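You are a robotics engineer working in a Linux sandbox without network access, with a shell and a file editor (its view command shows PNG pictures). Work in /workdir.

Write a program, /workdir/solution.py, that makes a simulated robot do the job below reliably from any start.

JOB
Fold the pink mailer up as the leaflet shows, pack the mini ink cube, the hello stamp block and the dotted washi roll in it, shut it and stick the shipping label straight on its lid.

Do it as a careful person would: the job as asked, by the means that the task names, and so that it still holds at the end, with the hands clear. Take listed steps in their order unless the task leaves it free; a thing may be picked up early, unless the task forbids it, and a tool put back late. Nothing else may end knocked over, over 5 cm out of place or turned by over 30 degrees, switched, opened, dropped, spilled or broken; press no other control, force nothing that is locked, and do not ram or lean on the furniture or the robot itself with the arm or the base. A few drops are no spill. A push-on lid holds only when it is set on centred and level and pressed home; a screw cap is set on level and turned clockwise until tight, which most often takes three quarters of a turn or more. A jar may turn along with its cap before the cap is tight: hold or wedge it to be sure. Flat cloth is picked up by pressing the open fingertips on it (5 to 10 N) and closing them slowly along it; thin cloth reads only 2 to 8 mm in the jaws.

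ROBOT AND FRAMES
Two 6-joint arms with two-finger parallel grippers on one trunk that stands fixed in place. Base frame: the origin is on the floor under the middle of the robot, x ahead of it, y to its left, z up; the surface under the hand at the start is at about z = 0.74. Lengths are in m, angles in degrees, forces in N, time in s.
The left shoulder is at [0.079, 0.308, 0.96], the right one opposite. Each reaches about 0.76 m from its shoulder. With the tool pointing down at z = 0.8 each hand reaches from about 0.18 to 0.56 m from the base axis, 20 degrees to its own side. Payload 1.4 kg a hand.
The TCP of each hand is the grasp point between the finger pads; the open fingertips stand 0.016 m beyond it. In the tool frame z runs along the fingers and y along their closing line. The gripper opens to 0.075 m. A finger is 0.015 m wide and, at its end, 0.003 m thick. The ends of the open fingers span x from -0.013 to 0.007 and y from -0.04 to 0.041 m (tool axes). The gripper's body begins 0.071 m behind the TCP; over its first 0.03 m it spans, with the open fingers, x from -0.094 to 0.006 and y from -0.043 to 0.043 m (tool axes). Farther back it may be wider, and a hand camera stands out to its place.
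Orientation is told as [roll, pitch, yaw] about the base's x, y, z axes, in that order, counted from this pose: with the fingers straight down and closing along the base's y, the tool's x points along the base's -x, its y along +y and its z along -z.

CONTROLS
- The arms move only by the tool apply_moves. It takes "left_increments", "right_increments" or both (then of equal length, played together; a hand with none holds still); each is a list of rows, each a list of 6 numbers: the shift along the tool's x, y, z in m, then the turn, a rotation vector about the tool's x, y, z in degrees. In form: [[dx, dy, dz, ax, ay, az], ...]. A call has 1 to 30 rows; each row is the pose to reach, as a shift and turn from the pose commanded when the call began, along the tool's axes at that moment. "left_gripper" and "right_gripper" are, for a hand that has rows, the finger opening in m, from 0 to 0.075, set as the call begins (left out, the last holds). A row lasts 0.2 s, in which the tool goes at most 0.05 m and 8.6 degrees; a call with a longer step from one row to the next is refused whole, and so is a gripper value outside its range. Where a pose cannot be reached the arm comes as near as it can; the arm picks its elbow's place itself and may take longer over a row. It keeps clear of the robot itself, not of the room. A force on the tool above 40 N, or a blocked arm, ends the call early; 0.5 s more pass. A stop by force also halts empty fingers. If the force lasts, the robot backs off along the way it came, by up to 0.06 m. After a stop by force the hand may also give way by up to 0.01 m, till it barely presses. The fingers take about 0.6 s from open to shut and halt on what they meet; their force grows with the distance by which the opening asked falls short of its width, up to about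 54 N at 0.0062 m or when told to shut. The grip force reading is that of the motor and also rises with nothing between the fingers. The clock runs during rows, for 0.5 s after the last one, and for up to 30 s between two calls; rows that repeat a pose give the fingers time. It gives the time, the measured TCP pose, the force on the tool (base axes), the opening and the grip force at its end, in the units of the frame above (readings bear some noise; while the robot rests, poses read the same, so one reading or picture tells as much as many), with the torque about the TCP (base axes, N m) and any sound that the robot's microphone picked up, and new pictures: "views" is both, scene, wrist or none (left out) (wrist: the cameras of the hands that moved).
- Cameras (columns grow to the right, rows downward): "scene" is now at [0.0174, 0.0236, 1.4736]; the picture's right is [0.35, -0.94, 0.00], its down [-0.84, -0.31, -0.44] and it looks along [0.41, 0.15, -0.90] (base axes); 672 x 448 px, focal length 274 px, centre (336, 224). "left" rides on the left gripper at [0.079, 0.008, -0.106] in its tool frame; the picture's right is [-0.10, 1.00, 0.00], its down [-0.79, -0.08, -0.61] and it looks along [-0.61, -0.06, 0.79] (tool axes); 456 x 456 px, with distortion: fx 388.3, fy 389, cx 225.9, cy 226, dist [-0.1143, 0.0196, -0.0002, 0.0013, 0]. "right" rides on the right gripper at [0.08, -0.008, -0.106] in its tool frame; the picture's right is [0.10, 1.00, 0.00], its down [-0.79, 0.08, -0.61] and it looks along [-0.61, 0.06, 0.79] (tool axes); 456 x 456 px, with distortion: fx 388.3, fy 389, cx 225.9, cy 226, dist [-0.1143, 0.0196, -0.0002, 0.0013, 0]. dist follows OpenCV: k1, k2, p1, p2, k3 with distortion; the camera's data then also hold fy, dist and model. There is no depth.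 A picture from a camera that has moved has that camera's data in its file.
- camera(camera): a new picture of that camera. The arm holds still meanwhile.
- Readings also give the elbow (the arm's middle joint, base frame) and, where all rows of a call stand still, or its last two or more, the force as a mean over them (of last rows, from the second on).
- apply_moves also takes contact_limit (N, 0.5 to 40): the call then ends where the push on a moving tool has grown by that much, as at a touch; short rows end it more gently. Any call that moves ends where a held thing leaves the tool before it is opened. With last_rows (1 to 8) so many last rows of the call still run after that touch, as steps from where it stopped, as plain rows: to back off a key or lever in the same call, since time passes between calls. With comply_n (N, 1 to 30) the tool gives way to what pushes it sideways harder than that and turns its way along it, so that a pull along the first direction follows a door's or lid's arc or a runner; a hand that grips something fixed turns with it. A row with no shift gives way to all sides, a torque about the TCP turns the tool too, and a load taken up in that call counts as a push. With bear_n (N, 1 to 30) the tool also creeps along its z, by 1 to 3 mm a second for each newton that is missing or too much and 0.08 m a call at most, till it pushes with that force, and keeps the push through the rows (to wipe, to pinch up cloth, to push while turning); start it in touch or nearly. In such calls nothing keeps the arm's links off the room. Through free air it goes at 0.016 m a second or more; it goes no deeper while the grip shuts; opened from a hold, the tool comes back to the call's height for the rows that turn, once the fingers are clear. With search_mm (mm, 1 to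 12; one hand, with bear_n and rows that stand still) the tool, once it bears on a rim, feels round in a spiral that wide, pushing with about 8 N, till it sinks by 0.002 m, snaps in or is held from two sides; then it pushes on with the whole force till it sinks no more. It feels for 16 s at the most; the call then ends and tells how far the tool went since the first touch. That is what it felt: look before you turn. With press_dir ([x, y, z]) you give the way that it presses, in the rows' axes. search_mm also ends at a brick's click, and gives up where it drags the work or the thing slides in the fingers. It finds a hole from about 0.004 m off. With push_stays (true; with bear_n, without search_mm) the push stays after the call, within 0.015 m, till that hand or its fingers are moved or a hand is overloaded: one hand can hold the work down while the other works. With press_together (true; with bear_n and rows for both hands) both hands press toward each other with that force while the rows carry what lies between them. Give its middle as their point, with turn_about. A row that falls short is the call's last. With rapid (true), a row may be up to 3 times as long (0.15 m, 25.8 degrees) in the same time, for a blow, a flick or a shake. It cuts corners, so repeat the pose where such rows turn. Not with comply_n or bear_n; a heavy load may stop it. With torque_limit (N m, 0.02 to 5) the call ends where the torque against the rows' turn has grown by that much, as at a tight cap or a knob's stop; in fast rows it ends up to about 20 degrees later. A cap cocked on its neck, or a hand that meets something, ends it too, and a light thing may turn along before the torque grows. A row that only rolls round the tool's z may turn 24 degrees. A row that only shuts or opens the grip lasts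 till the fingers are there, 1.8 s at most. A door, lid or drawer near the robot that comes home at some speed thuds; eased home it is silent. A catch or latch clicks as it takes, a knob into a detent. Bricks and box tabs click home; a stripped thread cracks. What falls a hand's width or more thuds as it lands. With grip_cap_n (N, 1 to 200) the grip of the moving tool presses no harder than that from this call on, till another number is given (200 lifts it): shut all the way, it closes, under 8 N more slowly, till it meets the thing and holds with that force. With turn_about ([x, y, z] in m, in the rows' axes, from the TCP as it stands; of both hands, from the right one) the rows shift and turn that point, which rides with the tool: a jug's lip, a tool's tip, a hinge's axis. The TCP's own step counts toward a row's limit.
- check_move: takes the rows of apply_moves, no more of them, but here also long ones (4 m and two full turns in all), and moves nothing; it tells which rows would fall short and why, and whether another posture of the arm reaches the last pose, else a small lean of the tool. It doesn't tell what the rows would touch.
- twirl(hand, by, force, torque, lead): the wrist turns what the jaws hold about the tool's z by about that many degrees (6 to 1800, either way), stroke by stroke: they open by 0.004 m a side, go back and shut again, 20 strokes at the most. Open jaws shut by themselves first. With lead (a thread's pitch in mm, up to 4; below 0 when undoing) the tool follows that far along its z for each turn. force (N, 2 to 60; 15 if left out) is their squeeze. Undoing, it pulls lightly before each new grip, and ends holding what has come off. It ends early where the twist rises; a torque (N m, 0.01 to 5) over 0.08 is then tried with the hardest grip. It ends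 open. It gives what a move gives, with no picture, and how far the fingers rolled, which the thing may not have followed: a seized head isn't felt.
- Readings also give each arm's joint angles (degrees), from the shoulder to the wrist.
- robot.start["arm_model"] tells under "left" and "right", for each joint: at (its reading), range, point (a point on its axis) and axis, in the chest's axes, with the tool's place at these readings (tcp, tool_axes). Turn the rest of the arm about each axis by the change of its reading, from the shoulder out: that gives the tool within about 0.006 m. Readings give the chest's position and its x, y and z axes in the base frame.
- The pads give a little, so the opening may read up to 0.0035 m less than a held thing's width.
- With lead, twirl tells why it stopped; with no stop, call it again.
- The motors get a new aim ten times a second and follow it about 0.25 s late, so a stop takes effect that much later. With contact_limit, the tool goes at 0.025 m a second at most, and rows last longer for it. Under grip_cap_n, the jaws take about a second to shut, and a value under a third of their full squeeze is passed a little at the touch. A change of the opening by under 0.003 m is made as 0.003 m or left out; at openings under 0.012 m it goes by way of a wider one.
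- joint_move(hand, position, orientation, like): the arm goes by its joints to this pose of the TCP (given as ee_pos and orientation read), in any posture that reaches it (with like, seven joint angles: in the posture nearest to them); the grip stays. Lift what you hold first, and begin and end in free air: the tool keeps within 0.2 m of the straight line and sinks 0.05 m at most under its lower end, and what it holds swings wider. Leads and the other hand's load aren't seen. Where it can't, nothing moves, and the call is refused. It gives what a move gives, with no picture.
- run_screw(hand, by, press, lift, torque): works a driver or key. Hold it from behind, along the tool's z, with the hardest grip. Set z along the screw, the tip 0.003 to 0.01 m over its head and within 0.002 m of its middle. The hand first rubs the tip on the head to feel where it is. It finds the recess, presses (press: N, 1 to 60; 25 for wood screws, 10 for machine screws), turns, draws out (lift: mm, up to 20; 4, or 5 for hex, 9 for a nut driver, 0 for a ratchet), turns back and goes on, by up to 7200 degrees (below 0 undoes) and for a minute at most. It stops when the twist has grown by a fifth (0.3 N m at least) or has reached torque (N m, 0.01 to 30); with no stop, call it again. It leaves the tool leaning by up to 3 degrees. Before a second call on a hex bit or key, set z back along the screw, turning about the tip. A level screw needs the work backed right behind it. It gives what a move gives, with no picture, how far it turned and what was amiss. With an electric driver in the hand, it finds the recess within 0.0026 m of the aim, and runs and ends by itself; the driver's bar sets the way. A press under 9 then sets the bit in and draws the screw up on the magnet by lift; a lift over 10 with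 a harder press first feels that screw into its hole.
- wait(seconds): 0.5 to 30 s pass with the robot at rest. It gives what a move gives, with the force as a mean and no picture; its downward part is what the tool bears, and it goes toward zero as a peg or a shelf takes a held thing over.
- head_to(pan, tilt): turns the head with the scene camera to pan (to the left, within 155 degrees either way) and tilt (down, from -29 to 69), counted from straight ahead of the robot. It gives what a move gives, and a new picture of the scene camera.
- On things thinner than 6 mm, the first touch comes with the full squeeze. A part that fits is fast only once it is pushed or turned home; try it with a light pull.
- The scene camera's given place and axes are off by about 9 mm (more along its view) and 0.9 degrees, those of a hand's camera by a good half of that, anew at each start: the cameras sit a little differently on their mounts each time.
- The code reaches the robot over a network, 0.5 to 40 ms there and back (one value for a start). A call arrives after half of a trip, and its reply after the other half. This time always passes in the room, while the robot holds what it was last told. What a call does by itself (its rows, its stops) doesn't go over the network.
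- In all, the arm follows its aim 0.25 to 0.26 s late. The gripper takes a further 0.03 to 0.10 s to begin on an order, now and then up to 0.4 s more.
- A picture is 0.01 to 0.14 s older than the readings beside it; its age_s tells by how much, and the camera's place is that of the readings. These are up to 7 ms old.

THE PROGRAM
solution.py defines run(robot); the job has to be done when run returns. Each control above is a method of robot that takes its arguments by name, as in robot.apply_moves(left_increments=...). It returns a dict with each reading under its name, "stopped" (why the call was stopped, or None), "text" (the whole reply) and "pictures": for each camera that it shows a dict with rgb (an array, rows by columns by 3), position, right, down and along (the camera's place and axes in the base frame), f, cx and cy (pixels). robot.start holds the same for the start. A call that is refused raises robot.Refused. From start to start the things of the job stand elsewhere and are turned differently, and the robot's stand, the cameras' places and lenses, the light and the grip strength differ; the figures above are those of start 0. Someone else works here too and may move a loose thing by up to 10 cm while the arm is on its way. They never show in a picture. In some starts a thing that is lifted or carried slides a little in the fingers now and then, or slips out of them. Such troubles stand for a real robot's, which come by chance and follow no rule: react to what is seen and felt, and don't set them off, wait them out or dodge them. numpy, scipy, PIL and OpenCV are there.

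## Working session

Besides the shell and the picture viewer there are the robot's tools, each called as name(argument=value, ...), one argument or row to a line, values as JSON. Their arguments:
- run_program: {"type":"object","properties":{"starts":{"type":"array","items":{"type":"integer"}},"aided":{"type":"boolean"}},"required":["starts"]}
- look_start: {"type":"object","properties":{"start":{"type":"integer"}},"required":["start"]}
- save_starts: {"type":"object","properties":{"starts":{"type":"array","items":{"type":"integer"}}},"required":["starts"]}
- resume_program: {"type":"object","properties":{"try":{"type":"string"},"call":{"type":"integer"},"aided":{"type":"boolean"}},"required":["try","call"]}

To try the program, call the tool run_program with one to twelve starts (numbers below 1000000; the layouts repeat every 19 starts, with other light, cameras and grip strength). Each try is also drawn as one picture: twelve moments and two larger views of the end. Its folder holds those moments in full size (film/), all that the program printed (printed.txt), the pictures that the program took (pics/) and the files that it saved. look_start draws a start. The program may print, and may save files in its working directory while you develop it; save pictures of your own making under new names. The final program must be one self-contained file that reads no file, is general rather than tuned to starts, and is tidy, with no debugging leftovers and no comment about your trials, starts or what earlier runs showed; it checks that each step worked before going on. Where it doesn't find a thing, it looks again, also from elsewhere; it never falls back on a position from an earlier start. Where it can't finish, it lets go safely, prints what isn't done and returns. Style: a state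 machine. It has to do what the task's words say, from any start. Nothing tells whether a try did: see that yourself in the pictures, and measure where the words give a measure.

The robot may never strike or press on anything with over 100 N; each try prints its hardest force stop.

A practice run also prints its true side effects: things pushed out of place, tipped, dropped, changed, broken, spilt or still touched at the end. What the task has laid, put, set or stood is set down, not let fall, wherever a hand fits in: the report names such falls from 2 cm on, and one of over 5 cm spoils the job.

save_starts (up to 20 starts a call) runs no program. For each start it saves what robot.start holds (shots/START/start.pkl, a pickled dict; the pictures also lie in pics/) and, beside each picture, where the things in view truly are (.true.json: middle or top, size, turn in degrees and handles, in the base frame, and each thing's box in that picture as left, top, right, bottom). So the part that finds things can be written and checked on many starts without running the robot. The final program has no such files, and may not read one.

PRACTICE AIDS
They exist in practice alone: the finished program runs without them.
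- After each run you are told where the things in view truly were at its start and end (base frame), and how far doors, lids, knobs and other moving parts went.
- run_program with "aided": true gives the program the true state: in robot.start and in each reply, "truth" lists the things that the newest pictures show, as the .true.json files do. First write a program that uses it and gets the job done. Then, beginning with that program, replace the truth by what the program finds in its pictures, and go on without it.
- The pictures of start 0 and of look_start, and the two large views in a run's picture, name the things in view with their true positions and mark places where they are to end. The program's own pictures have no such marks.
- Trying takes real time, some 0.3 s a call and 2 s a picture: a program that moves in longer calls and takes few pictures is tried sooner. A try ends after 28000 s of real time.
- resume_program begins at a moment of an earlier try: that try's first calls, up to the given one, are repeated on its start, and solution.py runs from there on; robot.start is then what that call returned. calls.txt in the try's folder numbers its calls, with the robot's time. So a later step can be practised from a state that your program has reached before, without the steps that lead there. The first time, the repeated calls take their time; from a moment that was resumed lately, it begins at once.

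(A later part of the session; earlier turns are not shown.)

```bash
cd /workdir && cat src/58_strokes.py
```

```text
# ---------------------------------------------------------------------------------------------
# Holding the mailer still

def hold_floor(hand):
    press_on(hand, "floor", stance((0, 42, 3), 90, (35, 90)), 56, 22)


def hold_side_flap(hand):
    press_on(hand, "side flap", stance((-12, 172, 3), 125, (38, 125)), 30, 14)


def hold_wall_top(hand):
    press_on(hand, "wall top", stance((-15, 80, 56.5), 180, (45, 90)), 0, 20)


def press_on(hand, part, pose, gap, force):
    if hand.holds != part:
        hand.approach(shifted(pose, 22 * EZ), gap)
        hand.go(shifted(pose, 5 * EZ), speed=40)
        hand.settle()
        hand.holds = part
        hand.go(pose, speed=20, push=-2 * EZ)
        hand.go(pose, push=-force * EZ)


def on_front_wall(z):
    return stance((-HALF_DEPTH, 45, z), 90, (42, 90), at=(6, 0, 0))


def hold_front_wall(hand):
    if hand.holds != "pinch":
        hand.approach(on_front_wall(80), 34)
        hand.go(on_front_wall(33))
        hand.settle()
        pinch_wall(hand)


def pinch_wall(hand):
    hand.holds = "pinch"
    hand.pinch(30)
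    require(0.5 < hand.gap() < 9, "the front wall is not in the fingers")
    hand.go(hand.here(), push=-14 * EZ)


# ---------------------------------------------------------------------------------------------
# Folding. A crease keeps a good half of its greatest bend, so most are bent well past their place.
# Card that lies flat is first raised by friction, with a fingertip pressed against its edge.

def polar(angle):
    return vec(cos(angle), sin(angle))


def pry_lid(hand, force):
    """Raises the lid and the back wall a little by the tuck flap's side edge."""
    def pose(angle, out=0, up=0):
        point = (HALF_DEPTH + 163 * cos(angle), 67.4 + out, 163 * sin(angle) + up)
        return stance(point, 180, (max(25, angle), 180), (6, 90), at=(6, 30, 0))

    def push(angle, inward, onward):
        return -onward * sin(angle), -inward, onward * cos(angle)

    hand.approach(pose(0, 8, 20), 60)
    hand.go(pose(0, 7, 1), speed=40)
    hand.go(pose(0, 3), speed=20, push=push(0, 0.5, -1))
    hand.go(pose(0), push=push(0, force, -0.7))
    up, down = range(4, 49, 4), range(44, 19, -4)
    hand.go(*map(pose, up), push=[push(angle, force, 1) for angle in up])
    hand.dwell(1.5)
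    hand.go(*map(pose, down), pose(20, 10), push=[push(angle, force * (angle - 20) / 28, 0) for angle in down])
    hand.go(pose(20, 20, 40))


def behind_lid(angle, radius=168, y=52, off=0):
    lean, depth, towards = between(angle, (8, 56, 9, 117), (22, 56, 9, 130), (35, 56, 8, 128), (60, 55, 5, 102),
                                   (85, 54, 1, 88), (125, 40, 0, 86))
    return stance(on("lid", (HALF_DEPTH + radius, y, -depth - off), back=angle), 180, (lean, towards), at=(6, 0, 0))


def get_behind_lid(hand):
    """Slips the shut fingers under the raised tuck flap. Returns the back wall's angle that they are at."""
    angle = max(8.0, hand.tracker.angles["back"] - 8)
    hand.approach(shifted(behind_lid(angle), vec(0, 32, 6)))
    hand.go(shifted(behind_lid(angle), 22 * EY), behind_lid(angle))
    return angle


def swing_lid(hand, top):
    """Swings the back wall up to an angle and lets it spring back."""
    start = get_behind_lid(hand)
    hand.go(*map(behind_lid, np.linspace(start, top, 10)), speed=70)
    hand.go(*map(behind_lid, np.linspace(top, max(start, top / 3), 6)), speed=90)
    hand.by(0, 35, 10)


def bend_back_wall_over(hand, top, force):
    def near_crease(angle):
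        return behind_lid(angle, 44, 40, max(0, 140 - angle) / 2)

    hand.go(*map(behind_lid, np.linspace(get_behind_lid(hand), 135, 12)), speed=70)
    hand.go(near_crease(135))
    hand.go(near_crease(top), speed=20, push=(-0.4 * force * sin(top), 0, force * cos(top)))
    hand.dwell(8)
    hand.go(*map(near_crease, range(140, 109, -10)))
    hand.by(16, 0, 0)
    hand.by(0, 110, 0)


def bend_far(hand, pose, push, start, way_in):
    """Leads a small panel from its angle to 160 degrees, holds it there and lets it spring back."""
    hand.approach(shifted(pose(start - 20), way_in))
    hand.go(shifted(pose(start - 20), 18 * EY), pose(start - 20))
    angles = np.linspace(start - 10, 160, int((170 - start) / 10) + 1)
    hand.go(*map(pose, angles), push=[push(angle) for angle in angles])
    hand.dwell(8)
    hand.go(*map(pose, range(150, 9, -10)), shifted(pose(0), way_in), speed=80)


def tuck_back_ear(hand):
    back = hand.tracker.angles["back"]

    def pose(ear):
        lean, towards, height, sag = between(
            ear, (0, 42, 83, 10, 0), (22, 48, 84, 10, 0), (45, 50, 85, 12, 0), (68, 55, 90, 17, 0), (85, 60, 102, 22, 0),
            (92, 54, 135, 27, 0), (105, 45, 155, 27, 0), (130, 45, 164, 26, 6), (160, 45, 173, 25, 8))
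        point = on("left back ear", (HALF_DEPTH + height, EAR_HINGE + 38, -6), back=back - sag, left_back_ear=ear)
        return stance(point, 170, (lean, towards))

    bend_far(hand, pose, lambda ear: (*(-1.2 * polar(ear)), 0), hand.angle("back ear"), (0, 35, 30))


def tuck_front_ear(hand):
    def pose(ear):
        camera_side, lean, towards, height = between(
            ear, (-20, 98, 36, 108, 12), (60, 106, 42, 110, 12), (85, 108, 43, 104, 14), (120, 94, 46, 90, 16),
            (160, 88, 50, 76, 20))
        point = (-HALF_DEPTH - height, EAR_HINGE + 38, -3 - 4 * abs(sin(ear)))
        return stance(on("left front ear", point, front=89, left_front_ear=ear), camera_side, (lean, towards))

    bend_far(hand, pose, lambda ear: (*(1.2 * polar(-ear)), 0), hand.angle("front ear") - 2, (0, 25, 40))


def fold_wing(hand):
    def pose(wing):
        lean, towards = between(wing, (0, 52, 82), (50, 56, 84), (90, 58, 105), (120, 58, 135), (160, 58, 165))
        sway = 6 * cos(wing) * np.clip(wing / 15, 0, 1)
        point = on("left wing", (LID_HINGE + 47, WING_HINGE + 37, -6), back=90, lid=sway, left_wing=wing)
        return stance(point, 170, (lean, towards))

    bend_far(hand, pose, lambda wing: (*(-2.2 * (wing > 0) * polar(wing)), 0), hand.angle("wing") - 5, (-5, 40, 10))


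def at_flat_ear(angle, radius=47, up=0, tilt=-2):
    return stance((-72, EAR_HINGE + radius * cos(angle), radius * sin(angle) + up), 180, (tilt, 90), at=(0, -1.8, 0))


def pry_front_ear(hand, force):
    hand.approach(at_flat_ear(0, 56, 30))
    hand.go(at_flat_ear(0, 55, 10))
    hand.go(at_flat_ear(0, 54, 1), speed=40)
    hand.go(at_flat_ear(0, 50), speed=20, push=(0, -0.5, -1))
    hand.go(at_flat_ear(0), push=(0, -force, -0.7))
    angles = range(10, 71, 10)
    pushes = [(0, *(0.5 * polar(a + 90) - np.interp(a, (30, 70), (force, 2)) * polar(a))) for a in angles]
    hand.stroke(map(at_flat_ear, angles), pushes, 42)
    hand.go(at_flat_ear(60, 60), at_flat_ear(30, 62))


def stand_front_ear(hand):
    hand.go(*(at_flat_ear(*spot, tilt=15) for spot in ((5, 52), (5, 42), (25, 34))),
            *(at_flat_ear(angle, 32, tilt=10) for angle in range(45, 151, 15)), push=(0, -0.5, 0))
    hand.dwell(8)
    hand.go(*(at_flat_ear(angle, 32, tilt=10) for angle in range(135, 59, -15)))
    hand.by(0, 5, 35)


def lift_front_wall(hand):
    """Bends the front wall up, using its standing ear as a handle."""
    def pose(front, up=0):
        point = on("left front ear", (-82, 120, CARD / 2), front=front, left_front_ear=90)
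        return stance(point + up * EZ, 180, (front / 4, 0), at=(0, 0, -6))

    start = hand.tracker.angles["front"]
    hand.approach(pose(start, 30), 34)
    hand.go(pose(start))
    hand.settle()
    hand.holds = "pinch"
    hand.pinch(6)
    angles = np.arange(start + 3, 80, 5)
    hand.stroke(map(pose, angles), [5 * vec(sin(angle + 52), 0, cos(angle + 52)) for angle in angles], 30)
    hand.stroke(map(pose, (68, 58, 48)), np.zeros((3, 3)), 40)
    hand.let_go()


def raise_front_wall(hand):
    """Pushes the half raised front wall upright with one finger and takes hold of it."""
    def pose(front):
        return stance(on("front", (-104.3, 45, 0), front=front) - 20 * EZ, 90, (42, 90), at=(6, -17, 0))

    angles = np.linspace(max(30, hand.tracker.angles["front"]), 90, 8)
    hand.approach(shifted(pose(angles[0]), vec(-20, 0, 45)), 34)
    hand.go(shifted(pose(angles[0]), vec(-28, 0, 0)))
    hand.stroke(map(pose, angles), [2.5 * vec(sin(angle), 0, cos(angle)) for angle in angles], 40)
    hand.go(shifted(on_front_wall(22), vec(4, 0, 8)), gap=10, speed=25)
    hand.go(on_front_wall(22), speed=30)
    pinch_wall(hand)


def on_side_flap(outer, top, inner, reach):
    """y and z of a point on the back of the side flap's last panel."""
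    return (vec(HALF_WIDTH, CARD / 2) + WALL * polar(outer) + (INNER_HINGE - TOP_HINGE) * polar(outer + top)
            + reach * polar(outer + top + inner) + 1.8 * polar(outer + top + inner - 90))


def at_side_flap(spot, tilt=-2, gap=0):
    """The fingertip that is nearer the middle at (y, z)."""
    lean = np.interp(spot[0], (120, 165), (22, 0))
    return stance((-28, *spot), 180, (lean, 180), (tilt, 90), at=(6, -gap / 2 - 1, 0))


def curl_side_flap(hand, force):
    """Raises the side flap's end, after easing its creases out of the way they lay."""
    def seat(push):
        hand.go(at_side_flap((202, 4)), at_side_flap((200, 1)), speed=50)
        hand.go(at_side_flap((196, 0.5)), speed=20, push=(0, -0.5, -1))
        hand.go(at_side_flap((195, 0.5)), push=(0, -push, -1))

    def pose(angle, radius=57):
        return at_side_flap(vec(138, 0.3) + radius * polar(angle))

    hand.approach(at_side_flap((204, 40)))
    hand.go(at_side_flap((204, 10)))
    seat(force - 1)
    hand.go(pose(13), speed=20, push=(0, 1 - force, 0))
    hand.go(*[pose(13, 58)] * 5, pose(13, 64), push=[(0, -push, 0) for push in (2, 1.3, 0.8, 0.4, 0, 0)])
    seat(force)
    angles = range(5, 76, 5)
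    pushes = [(0, *(0.5 * polar(min(a, 42) + 90) - np.interp(a, (30, 60, 75), (force + 1, 4, 2.5)) * polar(min(a, 42))))
              for a in angles]
    hand.stroke(map(pose, angles), pushes)
    hand.go(at_side_flap((175, 45)), at_side_flap((202, 40)))


def raise_side_wall(hand):
    """Stands the outer wall up and brings the rest of the flap over its top."""
    hand.go(at_side_flap((200, 12), 6))
    for gap, stages in ((0, ((0, 30, 5), (0, 38, 8), (3, 42, 10), (10, 48, 11), (20, 50, 11), (30, 50, 11), (40, 52, 11))),
                        (16, ((50, 54, 12),)), (33, ((60, 58, 12),)), (50, ((70, 62, 13), (78, 66, 13), (84, 72, 13)))):
        poses, pushes = [], []
        for outer, top, inner in stages:
            tilt, slope = np.interp(outer, (0, 10, 40, 80), (6, 10, 10, 0)), outer + top + inner
            tip, edge = on_side_flap(outer, top, inner, 31), on_side_flap(outer, top, inner, 52)
            poses.append(at_side_flap(tip if slope > 101 - tilt else edge - 21 * polar(101 - tilt), tilt, gap))
            lever = (tip if slope > 91 else edge) - (HALF_WIDTH, CARD / 2)
            pushes.append((0, *force_for(lever, lever - WALL * polar(outer), (80, 65))))
        hand.stroke(poses, pushes, 45, gap=gap)


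def force_for(first_lever, second_lever, moments):
    """The force in a plane that has given moments about two creases."""
    return np.linalg.solve([(-lever[1], lever[0]) for lever in (first_lever, second_lever)], moments)


def roll_side_wall(hand, first=0):
    """Leads the inner wall down over the ears and squeezes it home, so that its tab drops into the slot."""
    for top, inner, gap, reach, lift, grip in (
            (78, 35, 50, 31, -3, 30), (85, 52, 38, 33, -3, 30), (90, 62, 31, 37, -2, 30), (90, 68, 27, 40, -1, 30),
            (90, 84, 13, 43, 1.5, 45), (90, 90, 10, 45, -7, 45), (90, 90, 0, 45, -7, 30))[first:]:
        pose = at_side_flap(on_side_flap(89, top, inner, reach), gap=max(gap, 9))
        hand.go(pose, push=(0, 0.5, lift), gap=gap, grip_cap_n=grip)
    hand.go(hand.here())
    hand.go(hand.here(), gap=30)
    hand.by(0, 0, 65)
    hand.body.arms[hand.name].in_step = False


def fold_tuck_flap(hand):
    def pose(flap, out=0):
        bent = folded(np.eye(4), {"back": 90, "lid": -flap / 5.5, "flap": flap})["flap"]
        upright = folded(np.eye(4), {"back": 90})["flap"]
        return bent @ inverse(upright) @ stance((HALF_DEPTH, 46 + out, 168), 90, (50, 90), at=(6, 0, 0))

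    start = max(0.0, hand.tracker.angles["flap"])
    hand.approach(pose(start, 55), 40)
    hand.go(pose(start))
    hand.settle()
    hand.holds = "pinch"
    hand.pinch(25)
    hand.go(*map(pose, np.linspace(start, 83, 17)))
    hand.dwell(6)
    hand.go(*map(pose, range(80, 44, -5)))
    hand.go(hand.here(), gap=36)
    hand.holds = None
    hand.go(pose(45, 55))
    hand.body.arms[hand.name].in_step = False


def over_lid(point, lean, finger):
    return stance(point, 90, (28, 90), (lean, 180), at=(6, finger, 0))


def steer_lid(hand):
    """Brings the lid down with the fingers apart: one tip bends the flap in behind the front wall, the other
    bears on the lid."""
    poses, pushes, gap = [], [], 36
    for lid, flap, *moments in ((0, 48, 0, 0), (2, 55, 40, 20), (5, 65, 100, 70), (7, 80, 130, 130), (7, 98, 120, 150),
                                (15, 98, 170, 150), (25, 98, 170, 150), (35, 100, 170, 150), (45, 104, 170, 150),
                                (50, 108, 170, 155), (56, 108, 170, 160), (62, 108, 170, 160), (68, 108, 170, 160),
                                (74, 105, 170, 150)):
        point = on("flap", (FLAP_HINGE + 27, 0, 0), back=90, lid=lid, flap=flap)
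        poses.append(over_lid(point, np.interp(lid, (20, 60), (22, 38)), -gap / 2))
        hinges = [on("lid", (x, 0, CARD / 2), back=90, lid=lid) for x in (LID_HINGE, FLAP_HINGE)]
        forward, up = force_for(*((point - hinge)[::2] for hinge in hinges), moments)
        pushes.append((forward, 0, up))
    hand.approach(shifted(poses[0], vec(0, 90, 25)), gap)
    hand.go(shifted(poses[0], vec(6, 0, 14)))
    hand.settle()
    hand.stroke(poses, pushes, 35)
    radius = norm(place(hand.here(), (6, gap / 2, 0)) - hinges[0])

    def on_lid(lid, finger):
        return over_lid(on("lid", (LID_HINGE + radius, 0, 0), back=90, lid=lid), 15, finger)

    hand.go(on_lid(76, gap / 2), push=-3 * EZ)
    hand.go(on_lid(76, 26), gap=52, push=-3 * EZ)
    for lid, force in ((83, 4), (90, 4), (90, 8), (90, 14)):
        hand.go(on_lid(lid, 26), push=-force * EZ, speed=30)
    hand.dwell(5)
    hand.go(hand.here())
    hand.by(0, 0, 40)
```

```bash
cd /workdir && cat src/60_job.py
```

```text
# ---------------------------------------------------------------------------------------------
# Sliding the blank to where both hands can work on it

BLANK_MIDDLE = frame((38, 0, 0))
FINGER_SPOTS = np.array([(-28, 204, 0), (-28, -204, 0), (-76, 135, 0), (214, 76, 0)])  # where fingers touch the mat
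NEAREST_SPOTS = lattice([-170], (-140, 140), [0])  # how near the robot the hands come
FARTHEST_SPOTS = lattice([250], (-215, 215), [130])  # how far the wrists swing out behind the mailer


def work_place(room, angles):
    """Where the mailer should lie with such folds. That is where it lies now, if it does well enough there."""
    bulk = np.vstack([card_points(folded(np.eye(4), angles), ["flap"])[::3], FARTHEST_SPOTS])
    fingers = FINGER_SPOTS[:3 if angles.get("back", 0) > 10 else 4] * (1, SIDE[leading_hand(room)], 1)
    _, mat_y, mat_yaw = plan_of(room.mat)

    def worth(plans):
        x, y, yaw = plans.T
        ahead, aside, up = place(inverse(room.mat), spread_out(bulk, plans)).T
        middle = place(inverse(room.label.pose), spread_out(BLANK_MIDDLE[None, :3, 3], plans))[:, 0]
        lacks = [np.minimum(ahead - LEAFLET_SLOPE * up - LEAFLET_FOOT, 250 - np.abs(aside)).max(axis=0) + 14,
                 (np.abs(place(inverse(room.mat), spread_out(fingers, plans))[..., :2]) - MAT).max(axis=(1, 2)) + 10,
                 250 - norm(middle - np.clip(middle, *np.transpose(FEEDER))),
                 (178 - spread_out(NEAREST_SPOTS, plans)[..., 0].min(axis=1)) / 2]
        return -(4 * np.maximum(lacks, 0).sum(axis=0) + 0.6 * np.abs(x - 355) + 2 * np.abs(wrap(yaw - mat_yaw / 4))
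                 + 0.2 * np.abs(y - mat_y - 10) + 0.5 * np.maximum(np.abs(y) - 70, 0))

    now = plan_of(room.tracker.box)
    best = best_plan(worth, vec(350, 0, mat_yaw / 4), 160, 4, 0, 1)
    return lying(*(now if np.diff(worth(np.array([now, best])))[0] < 18 else best))


def leading_hand(room):
    """The hand that begins the folding: the left one, unless the mat lies far to the right."""
    return "left" if room.mat[1, 3] > -110 else "right"


def in_slot(slot, camera_side, tilt, y=76.7, z=0.8):
    """One tip of the open fingers in a slot of the floor, the other a little above the card."""
    finger = 30 * slot * (1 if camera_side else -1)
    return stance((0, slot * y, z + 6 * sin(tilt)), camera_side, (tilt, camera_side + 180), (6, 90 * slot), at=(0, finger, 0))


def drag(room, goal):
    """Takes the blank along by a slot, as far towards the goal as one hand can."""
    body, tracker = room.body, room.tracker
    stops = [tracker.box @ BLANK_MIDDLE, goal @ BLANK_MIDDLE]
    if apart(*stops)[1] > 25:
        stops[1:1] = [frame(stops[1][:3, 3] + (-12, 8, 0), stop[:3, :3]) for stop in stops]
    path = [stop @ inverse(BLANK_MIDDLE) for stop in stops[:1] + in_steps({"blank": stops}, 25, 12)["blank"]]
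    reached, hand, hook = 1, None, None
    for name in sorted(HANDS, key=lambda name: -SIDE[name] * goal[1, 3]):
        points = room.obstacles(name)
        points = points[points[:, 2] > 6]
        for tilt, camera_side, slot in itertools.product((0, 9, 18), (180, 0), (SIDE[name], -SIDE[name])):
            pose = in_slot(slot, camera_side, tilt, z=8)
            count = len(list(itertools.takewhile(lambda stop: room.allows(name, [stop @ pose], 60, points, 8), path)))
            if count > reached:
                reached, hand, hook = count, name, functools.partial(in_slot, slot, camera_side, tilt)
    require(hand, "no hand can take the mailer along")
    for _ in range(2):
        room.travel(hand, tracker.box @ hook(81, 25), 60)
        room.look([hand])
        if apart(body.goal(hand), tracker.box @ hook(81, 25))[0] < 8:
            break
    body.move(hand, tracker.box @ hook(81, 6), speed=40)
    body.settle(hand)
    body.move(hand, tracker.box @ hook(81, 2), push=-1.5 * EZ)
    inward = unit((tracker.box @ (hook(70) - hook(80)))[:3, 3])
    body.move(hand, tracker.box @ hook(64, 1), speed=10, push=0.7 * inward - EZ)
    aim = end = path[reached - 1]
    body.move(hand, *(stop @ hook() for stop in path[:reached]), speed=45)
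    tracker.put_box(*plan_of(end), 20, 15)
    for _ in range(4):
        room.look([hand])
        lag = plan_of(end) - plan_of(tracker.box)
        lag[2] = wrap(lag[2])
        if not 1 < norm(lag / (4, 4, 1.5)) < 18:
            break
        aim = blend(tracker.box, end, 0.9) @ inverse(tracker.box) @ aim
        body.move(hand, aim @ hook(), speed=25)
    body.move(hand, shifted(body.goal(hand), 30 * EZ))


# ---------------------------------------------------------------------------------------------
# Carrying the things to pack

GRIP_ON_ITEMS = 14.0
LEANS = (10, -12, 35, -28)


def gap_for(item):
    return 2 * item.half[1] + 18


def is_packed(item, box):
    return (np.abs(place(inverse(box), item.pose[:3, 3])[:2]) < (42, 66)).all()


def in_the_way(item, spot, box):
    """Whether an item at a spot lies where the card or the hands pass low during the folding."""
    local = np.abs(place(inverse(box), spot)[:2] - [(-20, 0), (100, 0)])
    return norm(np.maximum(local - [(70, 240), (215, 212)], 0)).min() < item.radius


def grasps(room, hand, item, pose, leans, points):
    """The grasps, as (side, lean), with which a hand can take or leave an item that has a pose."""
    sides = sorted(range(0, 360, item.symmetry), key=lambda side: abs(wrap(plan_of(pose)[2] + side)))
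    for lean, side in itertools.product(leans, sides):
        grasp = pose @ item.grasp(side, lean)
        if room.allows(hand, [shifted(grasp, 4 * EZ), shifted(grasp, 40 * EZ)], gap_for(item), points, 8):
            yield side, lean


def can_carry(room, hand, item, stops, points):
    return room.allows(hand, in_steps({hand: stops}, 40, 20)[hand], 2 * item.half[1], points, 8)


def hand_beside(box, spot):
    return "left" if place(inverse(box), spot)[1] > 0 else "right"


def way_into_box(box, hand, item):
    """The hand's poses that bring a held item from beside the mailer to just above its place in it."""
    x, y, _ = item.berth[:3, 3]
    stops = [(x - 6, 175 * SIDE[hand], 28), (x - 6, 125 * SIDE[hand], 70), (x - 6, y, 70), (x - 2, y, 26), (x, y, 23),
             (x, y, CARD + 4)]
    return [box @ frame(stop) @ item.grasp(0, item.lean) for stop in stops]


def packing_grasp(room, hand, item, pose, box, points):
    """A grasp with which an item that has this pose can go straight into the mailer, or None."""
    for grasp in grasps(room, hand, item, pose, [item.lean], points):
        if can_carry(room, hand, item, [shifted(pose @ item.grasp(*grasp), 28 * EZ), way_into_box(box, hand, item)[0]], points):
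            return grasp
    return None


def parking(room, item, box, for_folding):
    """A hand, a grasp and a free pose to which they can bring an item, best one fit to pack it from."""
    others = [thing for thing in room.items if thing is not item]
    card = card_points(room.tracker.panels())
    spots = [spot for spot in place(room.mat, lattice(range(-170, 171, 20), range(-372, 373, 12), [0]))
             if not (for_folding and in_the_way(item, spot + 8 * unit(box[:3, 3] - spot), box))
             and norm(card - spot).min() > item.radius + 15
             and all(norm(spot - thing.pose[:3, 3]) > item.radius + thing.radius + 22 for thing in others)]
    spots.sort(key=lambda spot: norm(spot - item.pose[:3, 3]) + 2 * max(0, 400 - spot[0]))
    points = {hand: room.obstacles(hand, item) for hand in HANDS}
    picks = {hand: list(grasps(room, hand, item, item.pose, LEANS, points[hand])) for hand in HANDS}
    for packable, spot, yaw in itertools.product((True, False), spots[:120:3], (0, -45, 45, 90)[:1 + item.symmetry // 60]):
        pose, hand = lying(*spot[:2], yaw), hand_beside(box, spot)
        if not picks[hand] or packable and not packing_grasp(room, hand, item, pose, box, points[hand]):
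            continue
        for (side, lean), pick in itertools.product(grasps(room, hand, item, pose, LEANS, points[hand]), picks[hand]):
            stops = [shifted(stop, 25 * EZ) for stop in (item.pose @ item.grasp(*pick), pose @ item.grasp(side, lean))]
            if pick[1] == lean and apart(*stops)[1] < 120 and can_carry(room, hand, item, stops, points[hand]):
                return hand, pick, pose @ lying(0, 0, side - pick[0])
    raise Trouble(f"there is no way to put the {item.name} aside")


def pick(room, hand, item, grasp):
    """Takes hold of an item, after looking once more where it is."""
    body = room.body
    planned = item.pose @ item.grasp(*grasp)
    room.travel(hand, shifted(planned, 36 * EZ), OPEN)
    require(room.sees(item, body.view(hand)), f"the {item.name} is not where it was")
    pose = min((item.pose @ item.grasp(side, grasp[1]) for side in range(0, 360, item.symmetry)),
               key=lambda pose: apart(pose, planned)[1])
    if item.symmetry < 90:
        pose[:3, :3] = planned[:3, :3]
    require((np.array(apart(pose, planned)) < (14, 12)).all(), f"the {item.name} has been moved")
    body.move(hand, shifted(pose, 22 * EZ), gap=gap_for(item))
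    body.move(hand, pose, speed=40)
    body.settle(hand)
    body.grip(hand, 0, grip_cap_n=GRIP_ON_ITEMS)
    room.load = hand, item
    carry(room, shifted(pose, 8 * EZ))


def carry(room, *poses, speed=70.0):
    hand, item = room.load
    for pose in poses:
        room.body.move(hand, pose, speed=speed)
        require(abs(room.body.gap(hand) - 2 * item.half[1]) < 6, f"the {item.name} is not in the fingers")


def put_down(room, rise):
    """Lowers the held item the last 4 mm, until it stands, and leaves it."""
    (hand, item), body = room.load, room.body
    body.settle(hand)
    pose = shifted(body.goal(hand), -4 * EZ)
    body.move(hand, pose, speed=20, push=-1.5 * EZ)
    body.move(hand, pose)
    body.grip(hand, 2 * item.half[1] + 7)
    room.load = None
    body.move(hand, shifted(pose, 22 * EZ), speed=40)
    body.move(hand, shifted(pose, rise))
    body.arms[hand].in_step = False


def put_aside(room, item, box, for_folding):
    hand, grasp, pose = parking(room, item, box, for_folding)
    pick(room, hand, item, grasp)
    start, end = room.body.goal(hand), pose @ item.grasp(*grasp)
    line = np.linspace(item.pose[:3, 3], pose[:3, 3], 20)
    crowded = any(norm(line - thing.pose[:3, 3]).min() < 85 for thing in room.items if thing is not item)
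    rise = 25 if crowded else 9
    carry(room, shifted(start, (rise - 8) * EZ), shifted(end, rise * EZ), shifted(end, 4 * EZ))
    put_down(room, 40 * EZ)
    item.pose = pose
    require(room.sees(item, room.body.view(hand)), f"the {item.name} is not where it was put")


# ---------------------------------------------------------------------------------------------
# The label. It is pinched by the end that overhangs its feeder and then stands out flat from the fingers.

LABEL_FREE = 58.0
LABEL_PLACE = vec(0, -20, 56)  # its middle on the shut lid


def label_grip(point, camera_side, heading, pitch=50, gap=0):
    """Fingers pointing ahead and down, one above the other, the camera to the left (1) or right (-1)."""
    z, x = vec(*polar(heading), 0), camera_side * vec(*polar(heading + 90), 0)
    return frame(point, turn(pitch * EY) @ np.array([x, cross(z, x), z]).T) @ frame((0, -camera_side * gap / 2, 0))


def laying(style, slope, up=0, back=0, gap=0):
    """The hand's pose when the label's far end is on the lid and the rest slopes up to the fingers."""
    return label_grip(LABEL_PLACE + (38 - LABEL_FREE * cos(slope) - back, 0, LABEL_FREE * sin(slope) + up), *style, gap=gap)


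# ---------------------------------------------------------------------------------------------
# The state machine. Each state does one step, checks it and names the next state.

class Job:
    TRIES = 4

    def __init__(self, robot):
        self.robot, self.tracker = robot, Tracker()
        self.body = Body(robot, self.tracker)
        self.room = Room(self.body)
        self.hands = {name: Hand(name, self.room) for name in HANDS}
        self.worker, self.helper = self.hands.values()
        self.state, self.failures = "survey", 0
        self.label_style = None

    def swap_roles(self):
        self.worker, self.helper = self.helper, self.worker

    def angle(self, crease):
        return self.tracker.angles[crease]

    def measure(self, **bent):
        """Looks at the creases just worked; those that exist twice are meant on the worker's side."""
        names = [name.replace("_", " ") for name in bent]
        self.room.look(bent={name if name in CREASES else f"{self.worker.name} {name}": angle
                             for name, angle in zip(names, bent.values())})

    def park(self):
        for name, hand in self.hands.items():
            hand.let_go()
            self.room.travel(name, PARKED[name], OPEN)

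    # -- getting ready

    def survey(self):
        room, tracker = self.room, self.tracker
        self.body.swing(PARKED)
        self.body.note(self.robot.head_to(pan=(0, -25, 25)[self.failures % 3], tilt=64))
        view = self.body.view("scene")
        room.mat = find_mat(view, tracker.evidence(view, "green"))
        require(room.mat is not None, "the mat is not in sight")
        room.furnish()
        tracker.find_box(view, plan_of(room.mat), 240, 180)
        tracker.loosen(30, 3)
        tracker.update([view])
        require(tracker.agreement() > 0.6, "the mailer is not in sight")
        for thing in (room.label, *room.items):
            if not room.sees(thing, view):
                room.search(thing)
            room.furnish()
        return "calibrate"

    def calibrate(self):
        """Learns the arms' and the cameras' errors by looking at the blank's corners from many sides."""
        room, tracker = self.room, self.tracker
        corners = [(x, s * y, 0) for x, y in ((-100, 85), (-54, 120), (54, 120), (104, 90), (200, 72)) for s in (1, -1)]
        self.park()
        for hand in HANDS:
            handy = vec(330, tracker.box[1, 3] + 100 * SIDE[hand], 0)
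            targets = sorted(place(tracker.box, corners), key=lambda corner: norm(corner - handy))[:3]
            views = []
            for count, bearing in enumerate(((180, -15, 180, 260), (100, 0, 0, 225), (60, 25, 130, 215), (150, 25, 110, 225),
                                             (200, 30, 90, 215), (235, 5, 90, 205), (170, -5, 180, 195), (90, 22, 90, 235))):
                sights = (room.vantage(hand, targets[(count + k) % 3], *bearing) for k in range(3))
                views += itertools.islice(filter(None, sights), 1)
            require(len(views) >= 4, f"the {hand} camera cannot get near the mailer")
            tips = find_fingertips(views)
            require(tips is not None, f"the {hand} camera does not show its fingertips")
            tracker.fit_fingertips(views[0], tips)
            tracker.update(views, (60, 40, 25, 12, 7, 4, 3))
            require(tracker.agreement() > 0.7, f"the {hand} camera's pictures do not agree")
            room.travel(hand, PARKED[hand], OPEN)
        view = room.look([])[0]
        room.mat = find_mat(view, tracker.evidence(view, "green"))
        for thing in (room.label, *room.items):
            room.sees(thing, view)
        room.furnish()
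        return "make_room"

    def make_room(self):
        room = self.room
        box = work_place(room, {})
        for item in sorted(room.items, key=lambda item: -norm(item.pose[:3, 3] - box[:3, 3])):
            if in_the_way(item, item.pose[:3, 3], box):
                room.search(item)
                put_aside(room, item, box, for_folding=True)
                return "make_room"
        if self.worker.name != leading_hand(room):
            self.swap_roles()
        return "square_up"

    def square_up(self):
        for _ in range(4):
            goal = work_place(self.room, self.tracker.angles)
            if max(apart(goal, self.tracker.box)) < 1:
                return "raise_lid" if self.angle("back") < 22 else "stand_ear"
            self.park()
            drag(self.room, goal)
            self.park()
            self.room.look([])
        raise Trouble("the mailer does not come to lie square")

    # -- folding the tray

    def raise_lid(self):
        hold_floor(self.helper)
        if self.angle("back") < 10:
            pry_lid(self.worker, (5.5, 6.5, 5, 7.5)[self.failures])
            self.measure(back=17)
            require(self.angle("back") >= 10, "the lid did not come off the mat")
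        swing_lid(self.worker, 78)
        self.measure(back=33)
        require(self.angle("back") >= 22, "the back wall does not stay up")
        return "square_up"

    def stand_ear(self):
        hold_floor(self.helper)
        if self.worker.angle("front ear") < 12:
            pry_front_ear(self.worker, (4.5, 6, 5, 7)[self.failures])
            self.measure(front_ear=30)
            require(self.worker.angle("front ear") >= 12, "the front ear did not come off the mat")
        else:
            self.worker.approach(at_flat_ear(30, 62))
        stand_front_ear(self.worker)
        self.measure(front_ear=88)
        require(self.worker.angle("front ear") > 68, "the front ear does not stand")
        return "lift_front"

    def lift_front(self):
        hold_floor(self.helper)
        lift_front_wall(self.worker)
        self.measure(front=38)
        require(self.angle("front") > 24, "the front wall does not stay up")
        return "stand_back"

    def stand_back(self):
        self.worker.stand_by()
        hold_side_flap(self.helper)
        bend_back_wall_over(self.worker, 146 + 3 * self.failures, 8 + 2 * self.failures)
        self.measure(back=88)
        require(self.angle("back") > 84 - 2 * self.failures, "the back wall does not stand")
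        return "first_back_ear"

    def first_back_ear(self):
        hold_side_flap(self.helper)
        tuck_back_ear(self.worker)
        self.measure(back=85, back_ear=92)
        require(self.worker.angle("back ear") > 78, "a back ear does not stay in")
        if self.angle("back") < 85:
            swing_lid(self.worker, 97)
            self.measure(back=88)
        return "stand_front"

    def stand_front(self):
        hold_side_flap(self.worker)
        raise_front_wall(self.helper)
        self.measure(front=90)
        require(self.angle("front") > 80, "the front wall is not upright")
        return "side_wall"

    def side_wall(self):
        hand = self.worker
        hold_front_wall(self.helper)
        curl_side_flap(hand, (5, 6, 4.5, 7)[self.failures])
        self.measure(top=25)
        require(hand.angle("top") > 10, "the side flap did not come off the mat")
        raise_side_wall(hand)
        roll_side_wall(hand)
        for crease in ("top", "inner", "front ear", "back ear"):
            self.tracker.expect(f"{hand.name} {crease}", 90, 3)
        self.tracker.expect("back", 90, 3)
        self.measure(outer=90)
        require(hand.angle("outer") > 83, "the side wall did not lock")
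        if self.helper.angle("outer") > 83:
            return "pack"
        return "change_sides"

    def change_sides(self):
        self.helper.stand_by()
        self.swap_roles()
        return "other_ears"

    def other_ears(self):
        hold_front_wall(self.helper)
        if self.worker.angle("back ear") < 78:
            tuck_back_ear(self.worker)
            self.measure(back_ear=92)
        if self.worker.angle("front ear") < 78:
            tuck_front_ear(self.worker)
            self.measure(front_ear=92)
        require(min(self.worker.angle("back ear"), self.worker.angle("front ear")) >= 78, "an ear does not stay in")
        return "side_wall"

    # -- packing

    def pack(self):
        room = self.room
        self.park()
        view = room.look([])[0]
        for item in room.items:
            if not room.sees(item, view) and not is_packed(item, self.tracker.box):
                room.search(item)
        loose = [item for item in room.items if not is_packed(item, self.tracker.box)]
        if not loose:
            return "wing"
        item, box = loose[0], self.tracker.box
        hand = hand_beside(box, item.pose[:3, 3])
        grasp = packing_grasp(room, hand, item, item.pose, box, room.obstacles(hand, item))
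        if not grasp:
            put_aside(room, item, box, for_folding=False)
            return "pack"
        pick(room, hand, item, grasp)
        carry(room, shifted(self.body.goal(hand), 20 * EZ), *way_into_box(box, hand, item)[:2])
        room.look([hand])
        carry(room, *way_into_box(self.tracker.box, hand, item)[2:], speed=50)
        put_down(room, self.tracker.box[:3, :3] @ (-8, 0, 75))
        item.pose = self.tracker.box @ item.berth
        return "pack"

    # -- shutting

    def wing(self):
        self.worker.stand_by()
        hold_front_wall(self.helper)
        fold_wing(self.worker)
        self.measure(wing=91)
        require(self.worker.angle("wing") > 78, "a wing does not stay folded")
        if self.helper.angle("wing") > 70:
            return "tuck_flap"
        self.swap_roles()
        return "wing"

    def tuck_flap(self):
        hold_front_wall(self.helper)
        fold_tuck_flap(self.worker)
        self.measure(flap=45)
        require(self.angle("flap") > 30, "the tuck flap does not stay folded")
        return "shut"

    def shut(self):
        hold_wall_top(self.helper)
        steer_lid(self.worker)
        self.tracker.expect("flap", 90, 2)
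        self.measure(lid=90)
        require(self.angle("lid") > 86, "the lid does not stay shut")
        return "take_label"

    # -- labelling

    def take_label(self):
        room, body, label = self.room, self.body, self.room.label
        name = "left" if label.pose[1, 3] > self.tracker.box[1, 3] else "right"
        self.worker, self.helper = self.hands[name], self.hands[OTHER[name]]
        self.worker.let_go()
        self.helper.stand_by()
        points = room.obstacles(name, label)

        def pose(x, up, style):
            return label.pose @ label_grip((x, 0, label.height + up), *style)

        styles = [(side * SIDE[name], heading * side * SIDE[name]) for heading in (10, 0, 20, -10, -20, -35, -48) for side in (1, -1)]
        style = next((style for style in styles if room.allows(
            name, [pose(-40, 30, style), pose(-32, 4, style), pose(-10, 80, style),
                   self.tracker.box @ laying(style, 53, 25), self.tracker.box @ laying(style, 10, 4, 20)], 10, points, 6)), None)
        require(style, "the label is out of reach")
        self.label_style = style
        room.travel(name, pose(-45, 35, style), 30)
        require(room.sees(label, body.view(name)), "the label is not on its feeder")
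        body.move(name, pose(-40, 20, style), pose(-32, 0, style))
        body.settle(name)
        body.move(name, pose(-19, -1, style), pose(-19, 6, style), speed=20)
        body.move(name, pose(-21, 3, style), gap=16)
        body.move(name, pose(-23, 2, style), gap=0, grip_cap_n=15)
        body.grip(name, 0)
        body.move(name, *(pose(x, up, style) for x, up in ((-20, 15), (-10, 35), (-5, 55), (-10, 80))), speed=30)
        return "lay_label"

    def lay_label(self):
        body, name, style = self.body, self.worker.name, self.label_style
        body.move(name, self.tracker.box @ laying(style, 53, 50), self.tracker.box @ laying(style, 53, 14), speed=80)
        body.settle(name)
        self.room.look()
        box = self.tracker.box
        body.move(name, box @ laying(style, 53, 4), speed=30)
        body.settle(name)
        body.move(name, *(box @ laying(style, slope) for slope in (48, 35, 20, 10)), speed=30)
        body.move(name, box @ laying(style, 10, gap=10), gap=10)
        body.move(name, box @ laying(style, 10, 0, 22, 10), box @ laying(style, 10, 30, 40, 10), speed=30)
        body.arms[name].in_step = False
        return "press_label"

    def press_label(self):
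        hand = self.worker

        def pose(x, y, up):
            return stance((LABEL_PLACE + (x, y, up)) * (1, SIDE[hand.name], 1), 180, (18, 90))

        hand.approach(pose(31, 0, 25))
        for x, y in itertools.product(np.linspace(32, -32, 6), (0, 17, -17)):
            hand.stroke([pose(x, y, 6), pose(x, y, 0), pose(x, y, 0), pose(x, y, 0), pose(x, y, 0), pose(x, y, 6)],
                        np.outer((0, -1, -7, -7, 0, 0), EZ))
        hand.by(0, 0, 40)
        self.room.look()
        return "finish"

    def finish(self):
        self.park()
        print("The mailer is folded, packed, shut and labelled.")

    # -- when a step fails

    def recover(self):
        pass

    def step(self):
        try:
            self.state, self.failures = getattr(self, self.state)(), 0
        except Trouble as trouble:
            print(f"{self.state}: {trouble}")
            self.failures += 1
            if self.failures == self.TRIES:
                self.state = None
            self.recover()


def run(robot):
    job = Job(robot)
    while job.state:
        job.step()
```

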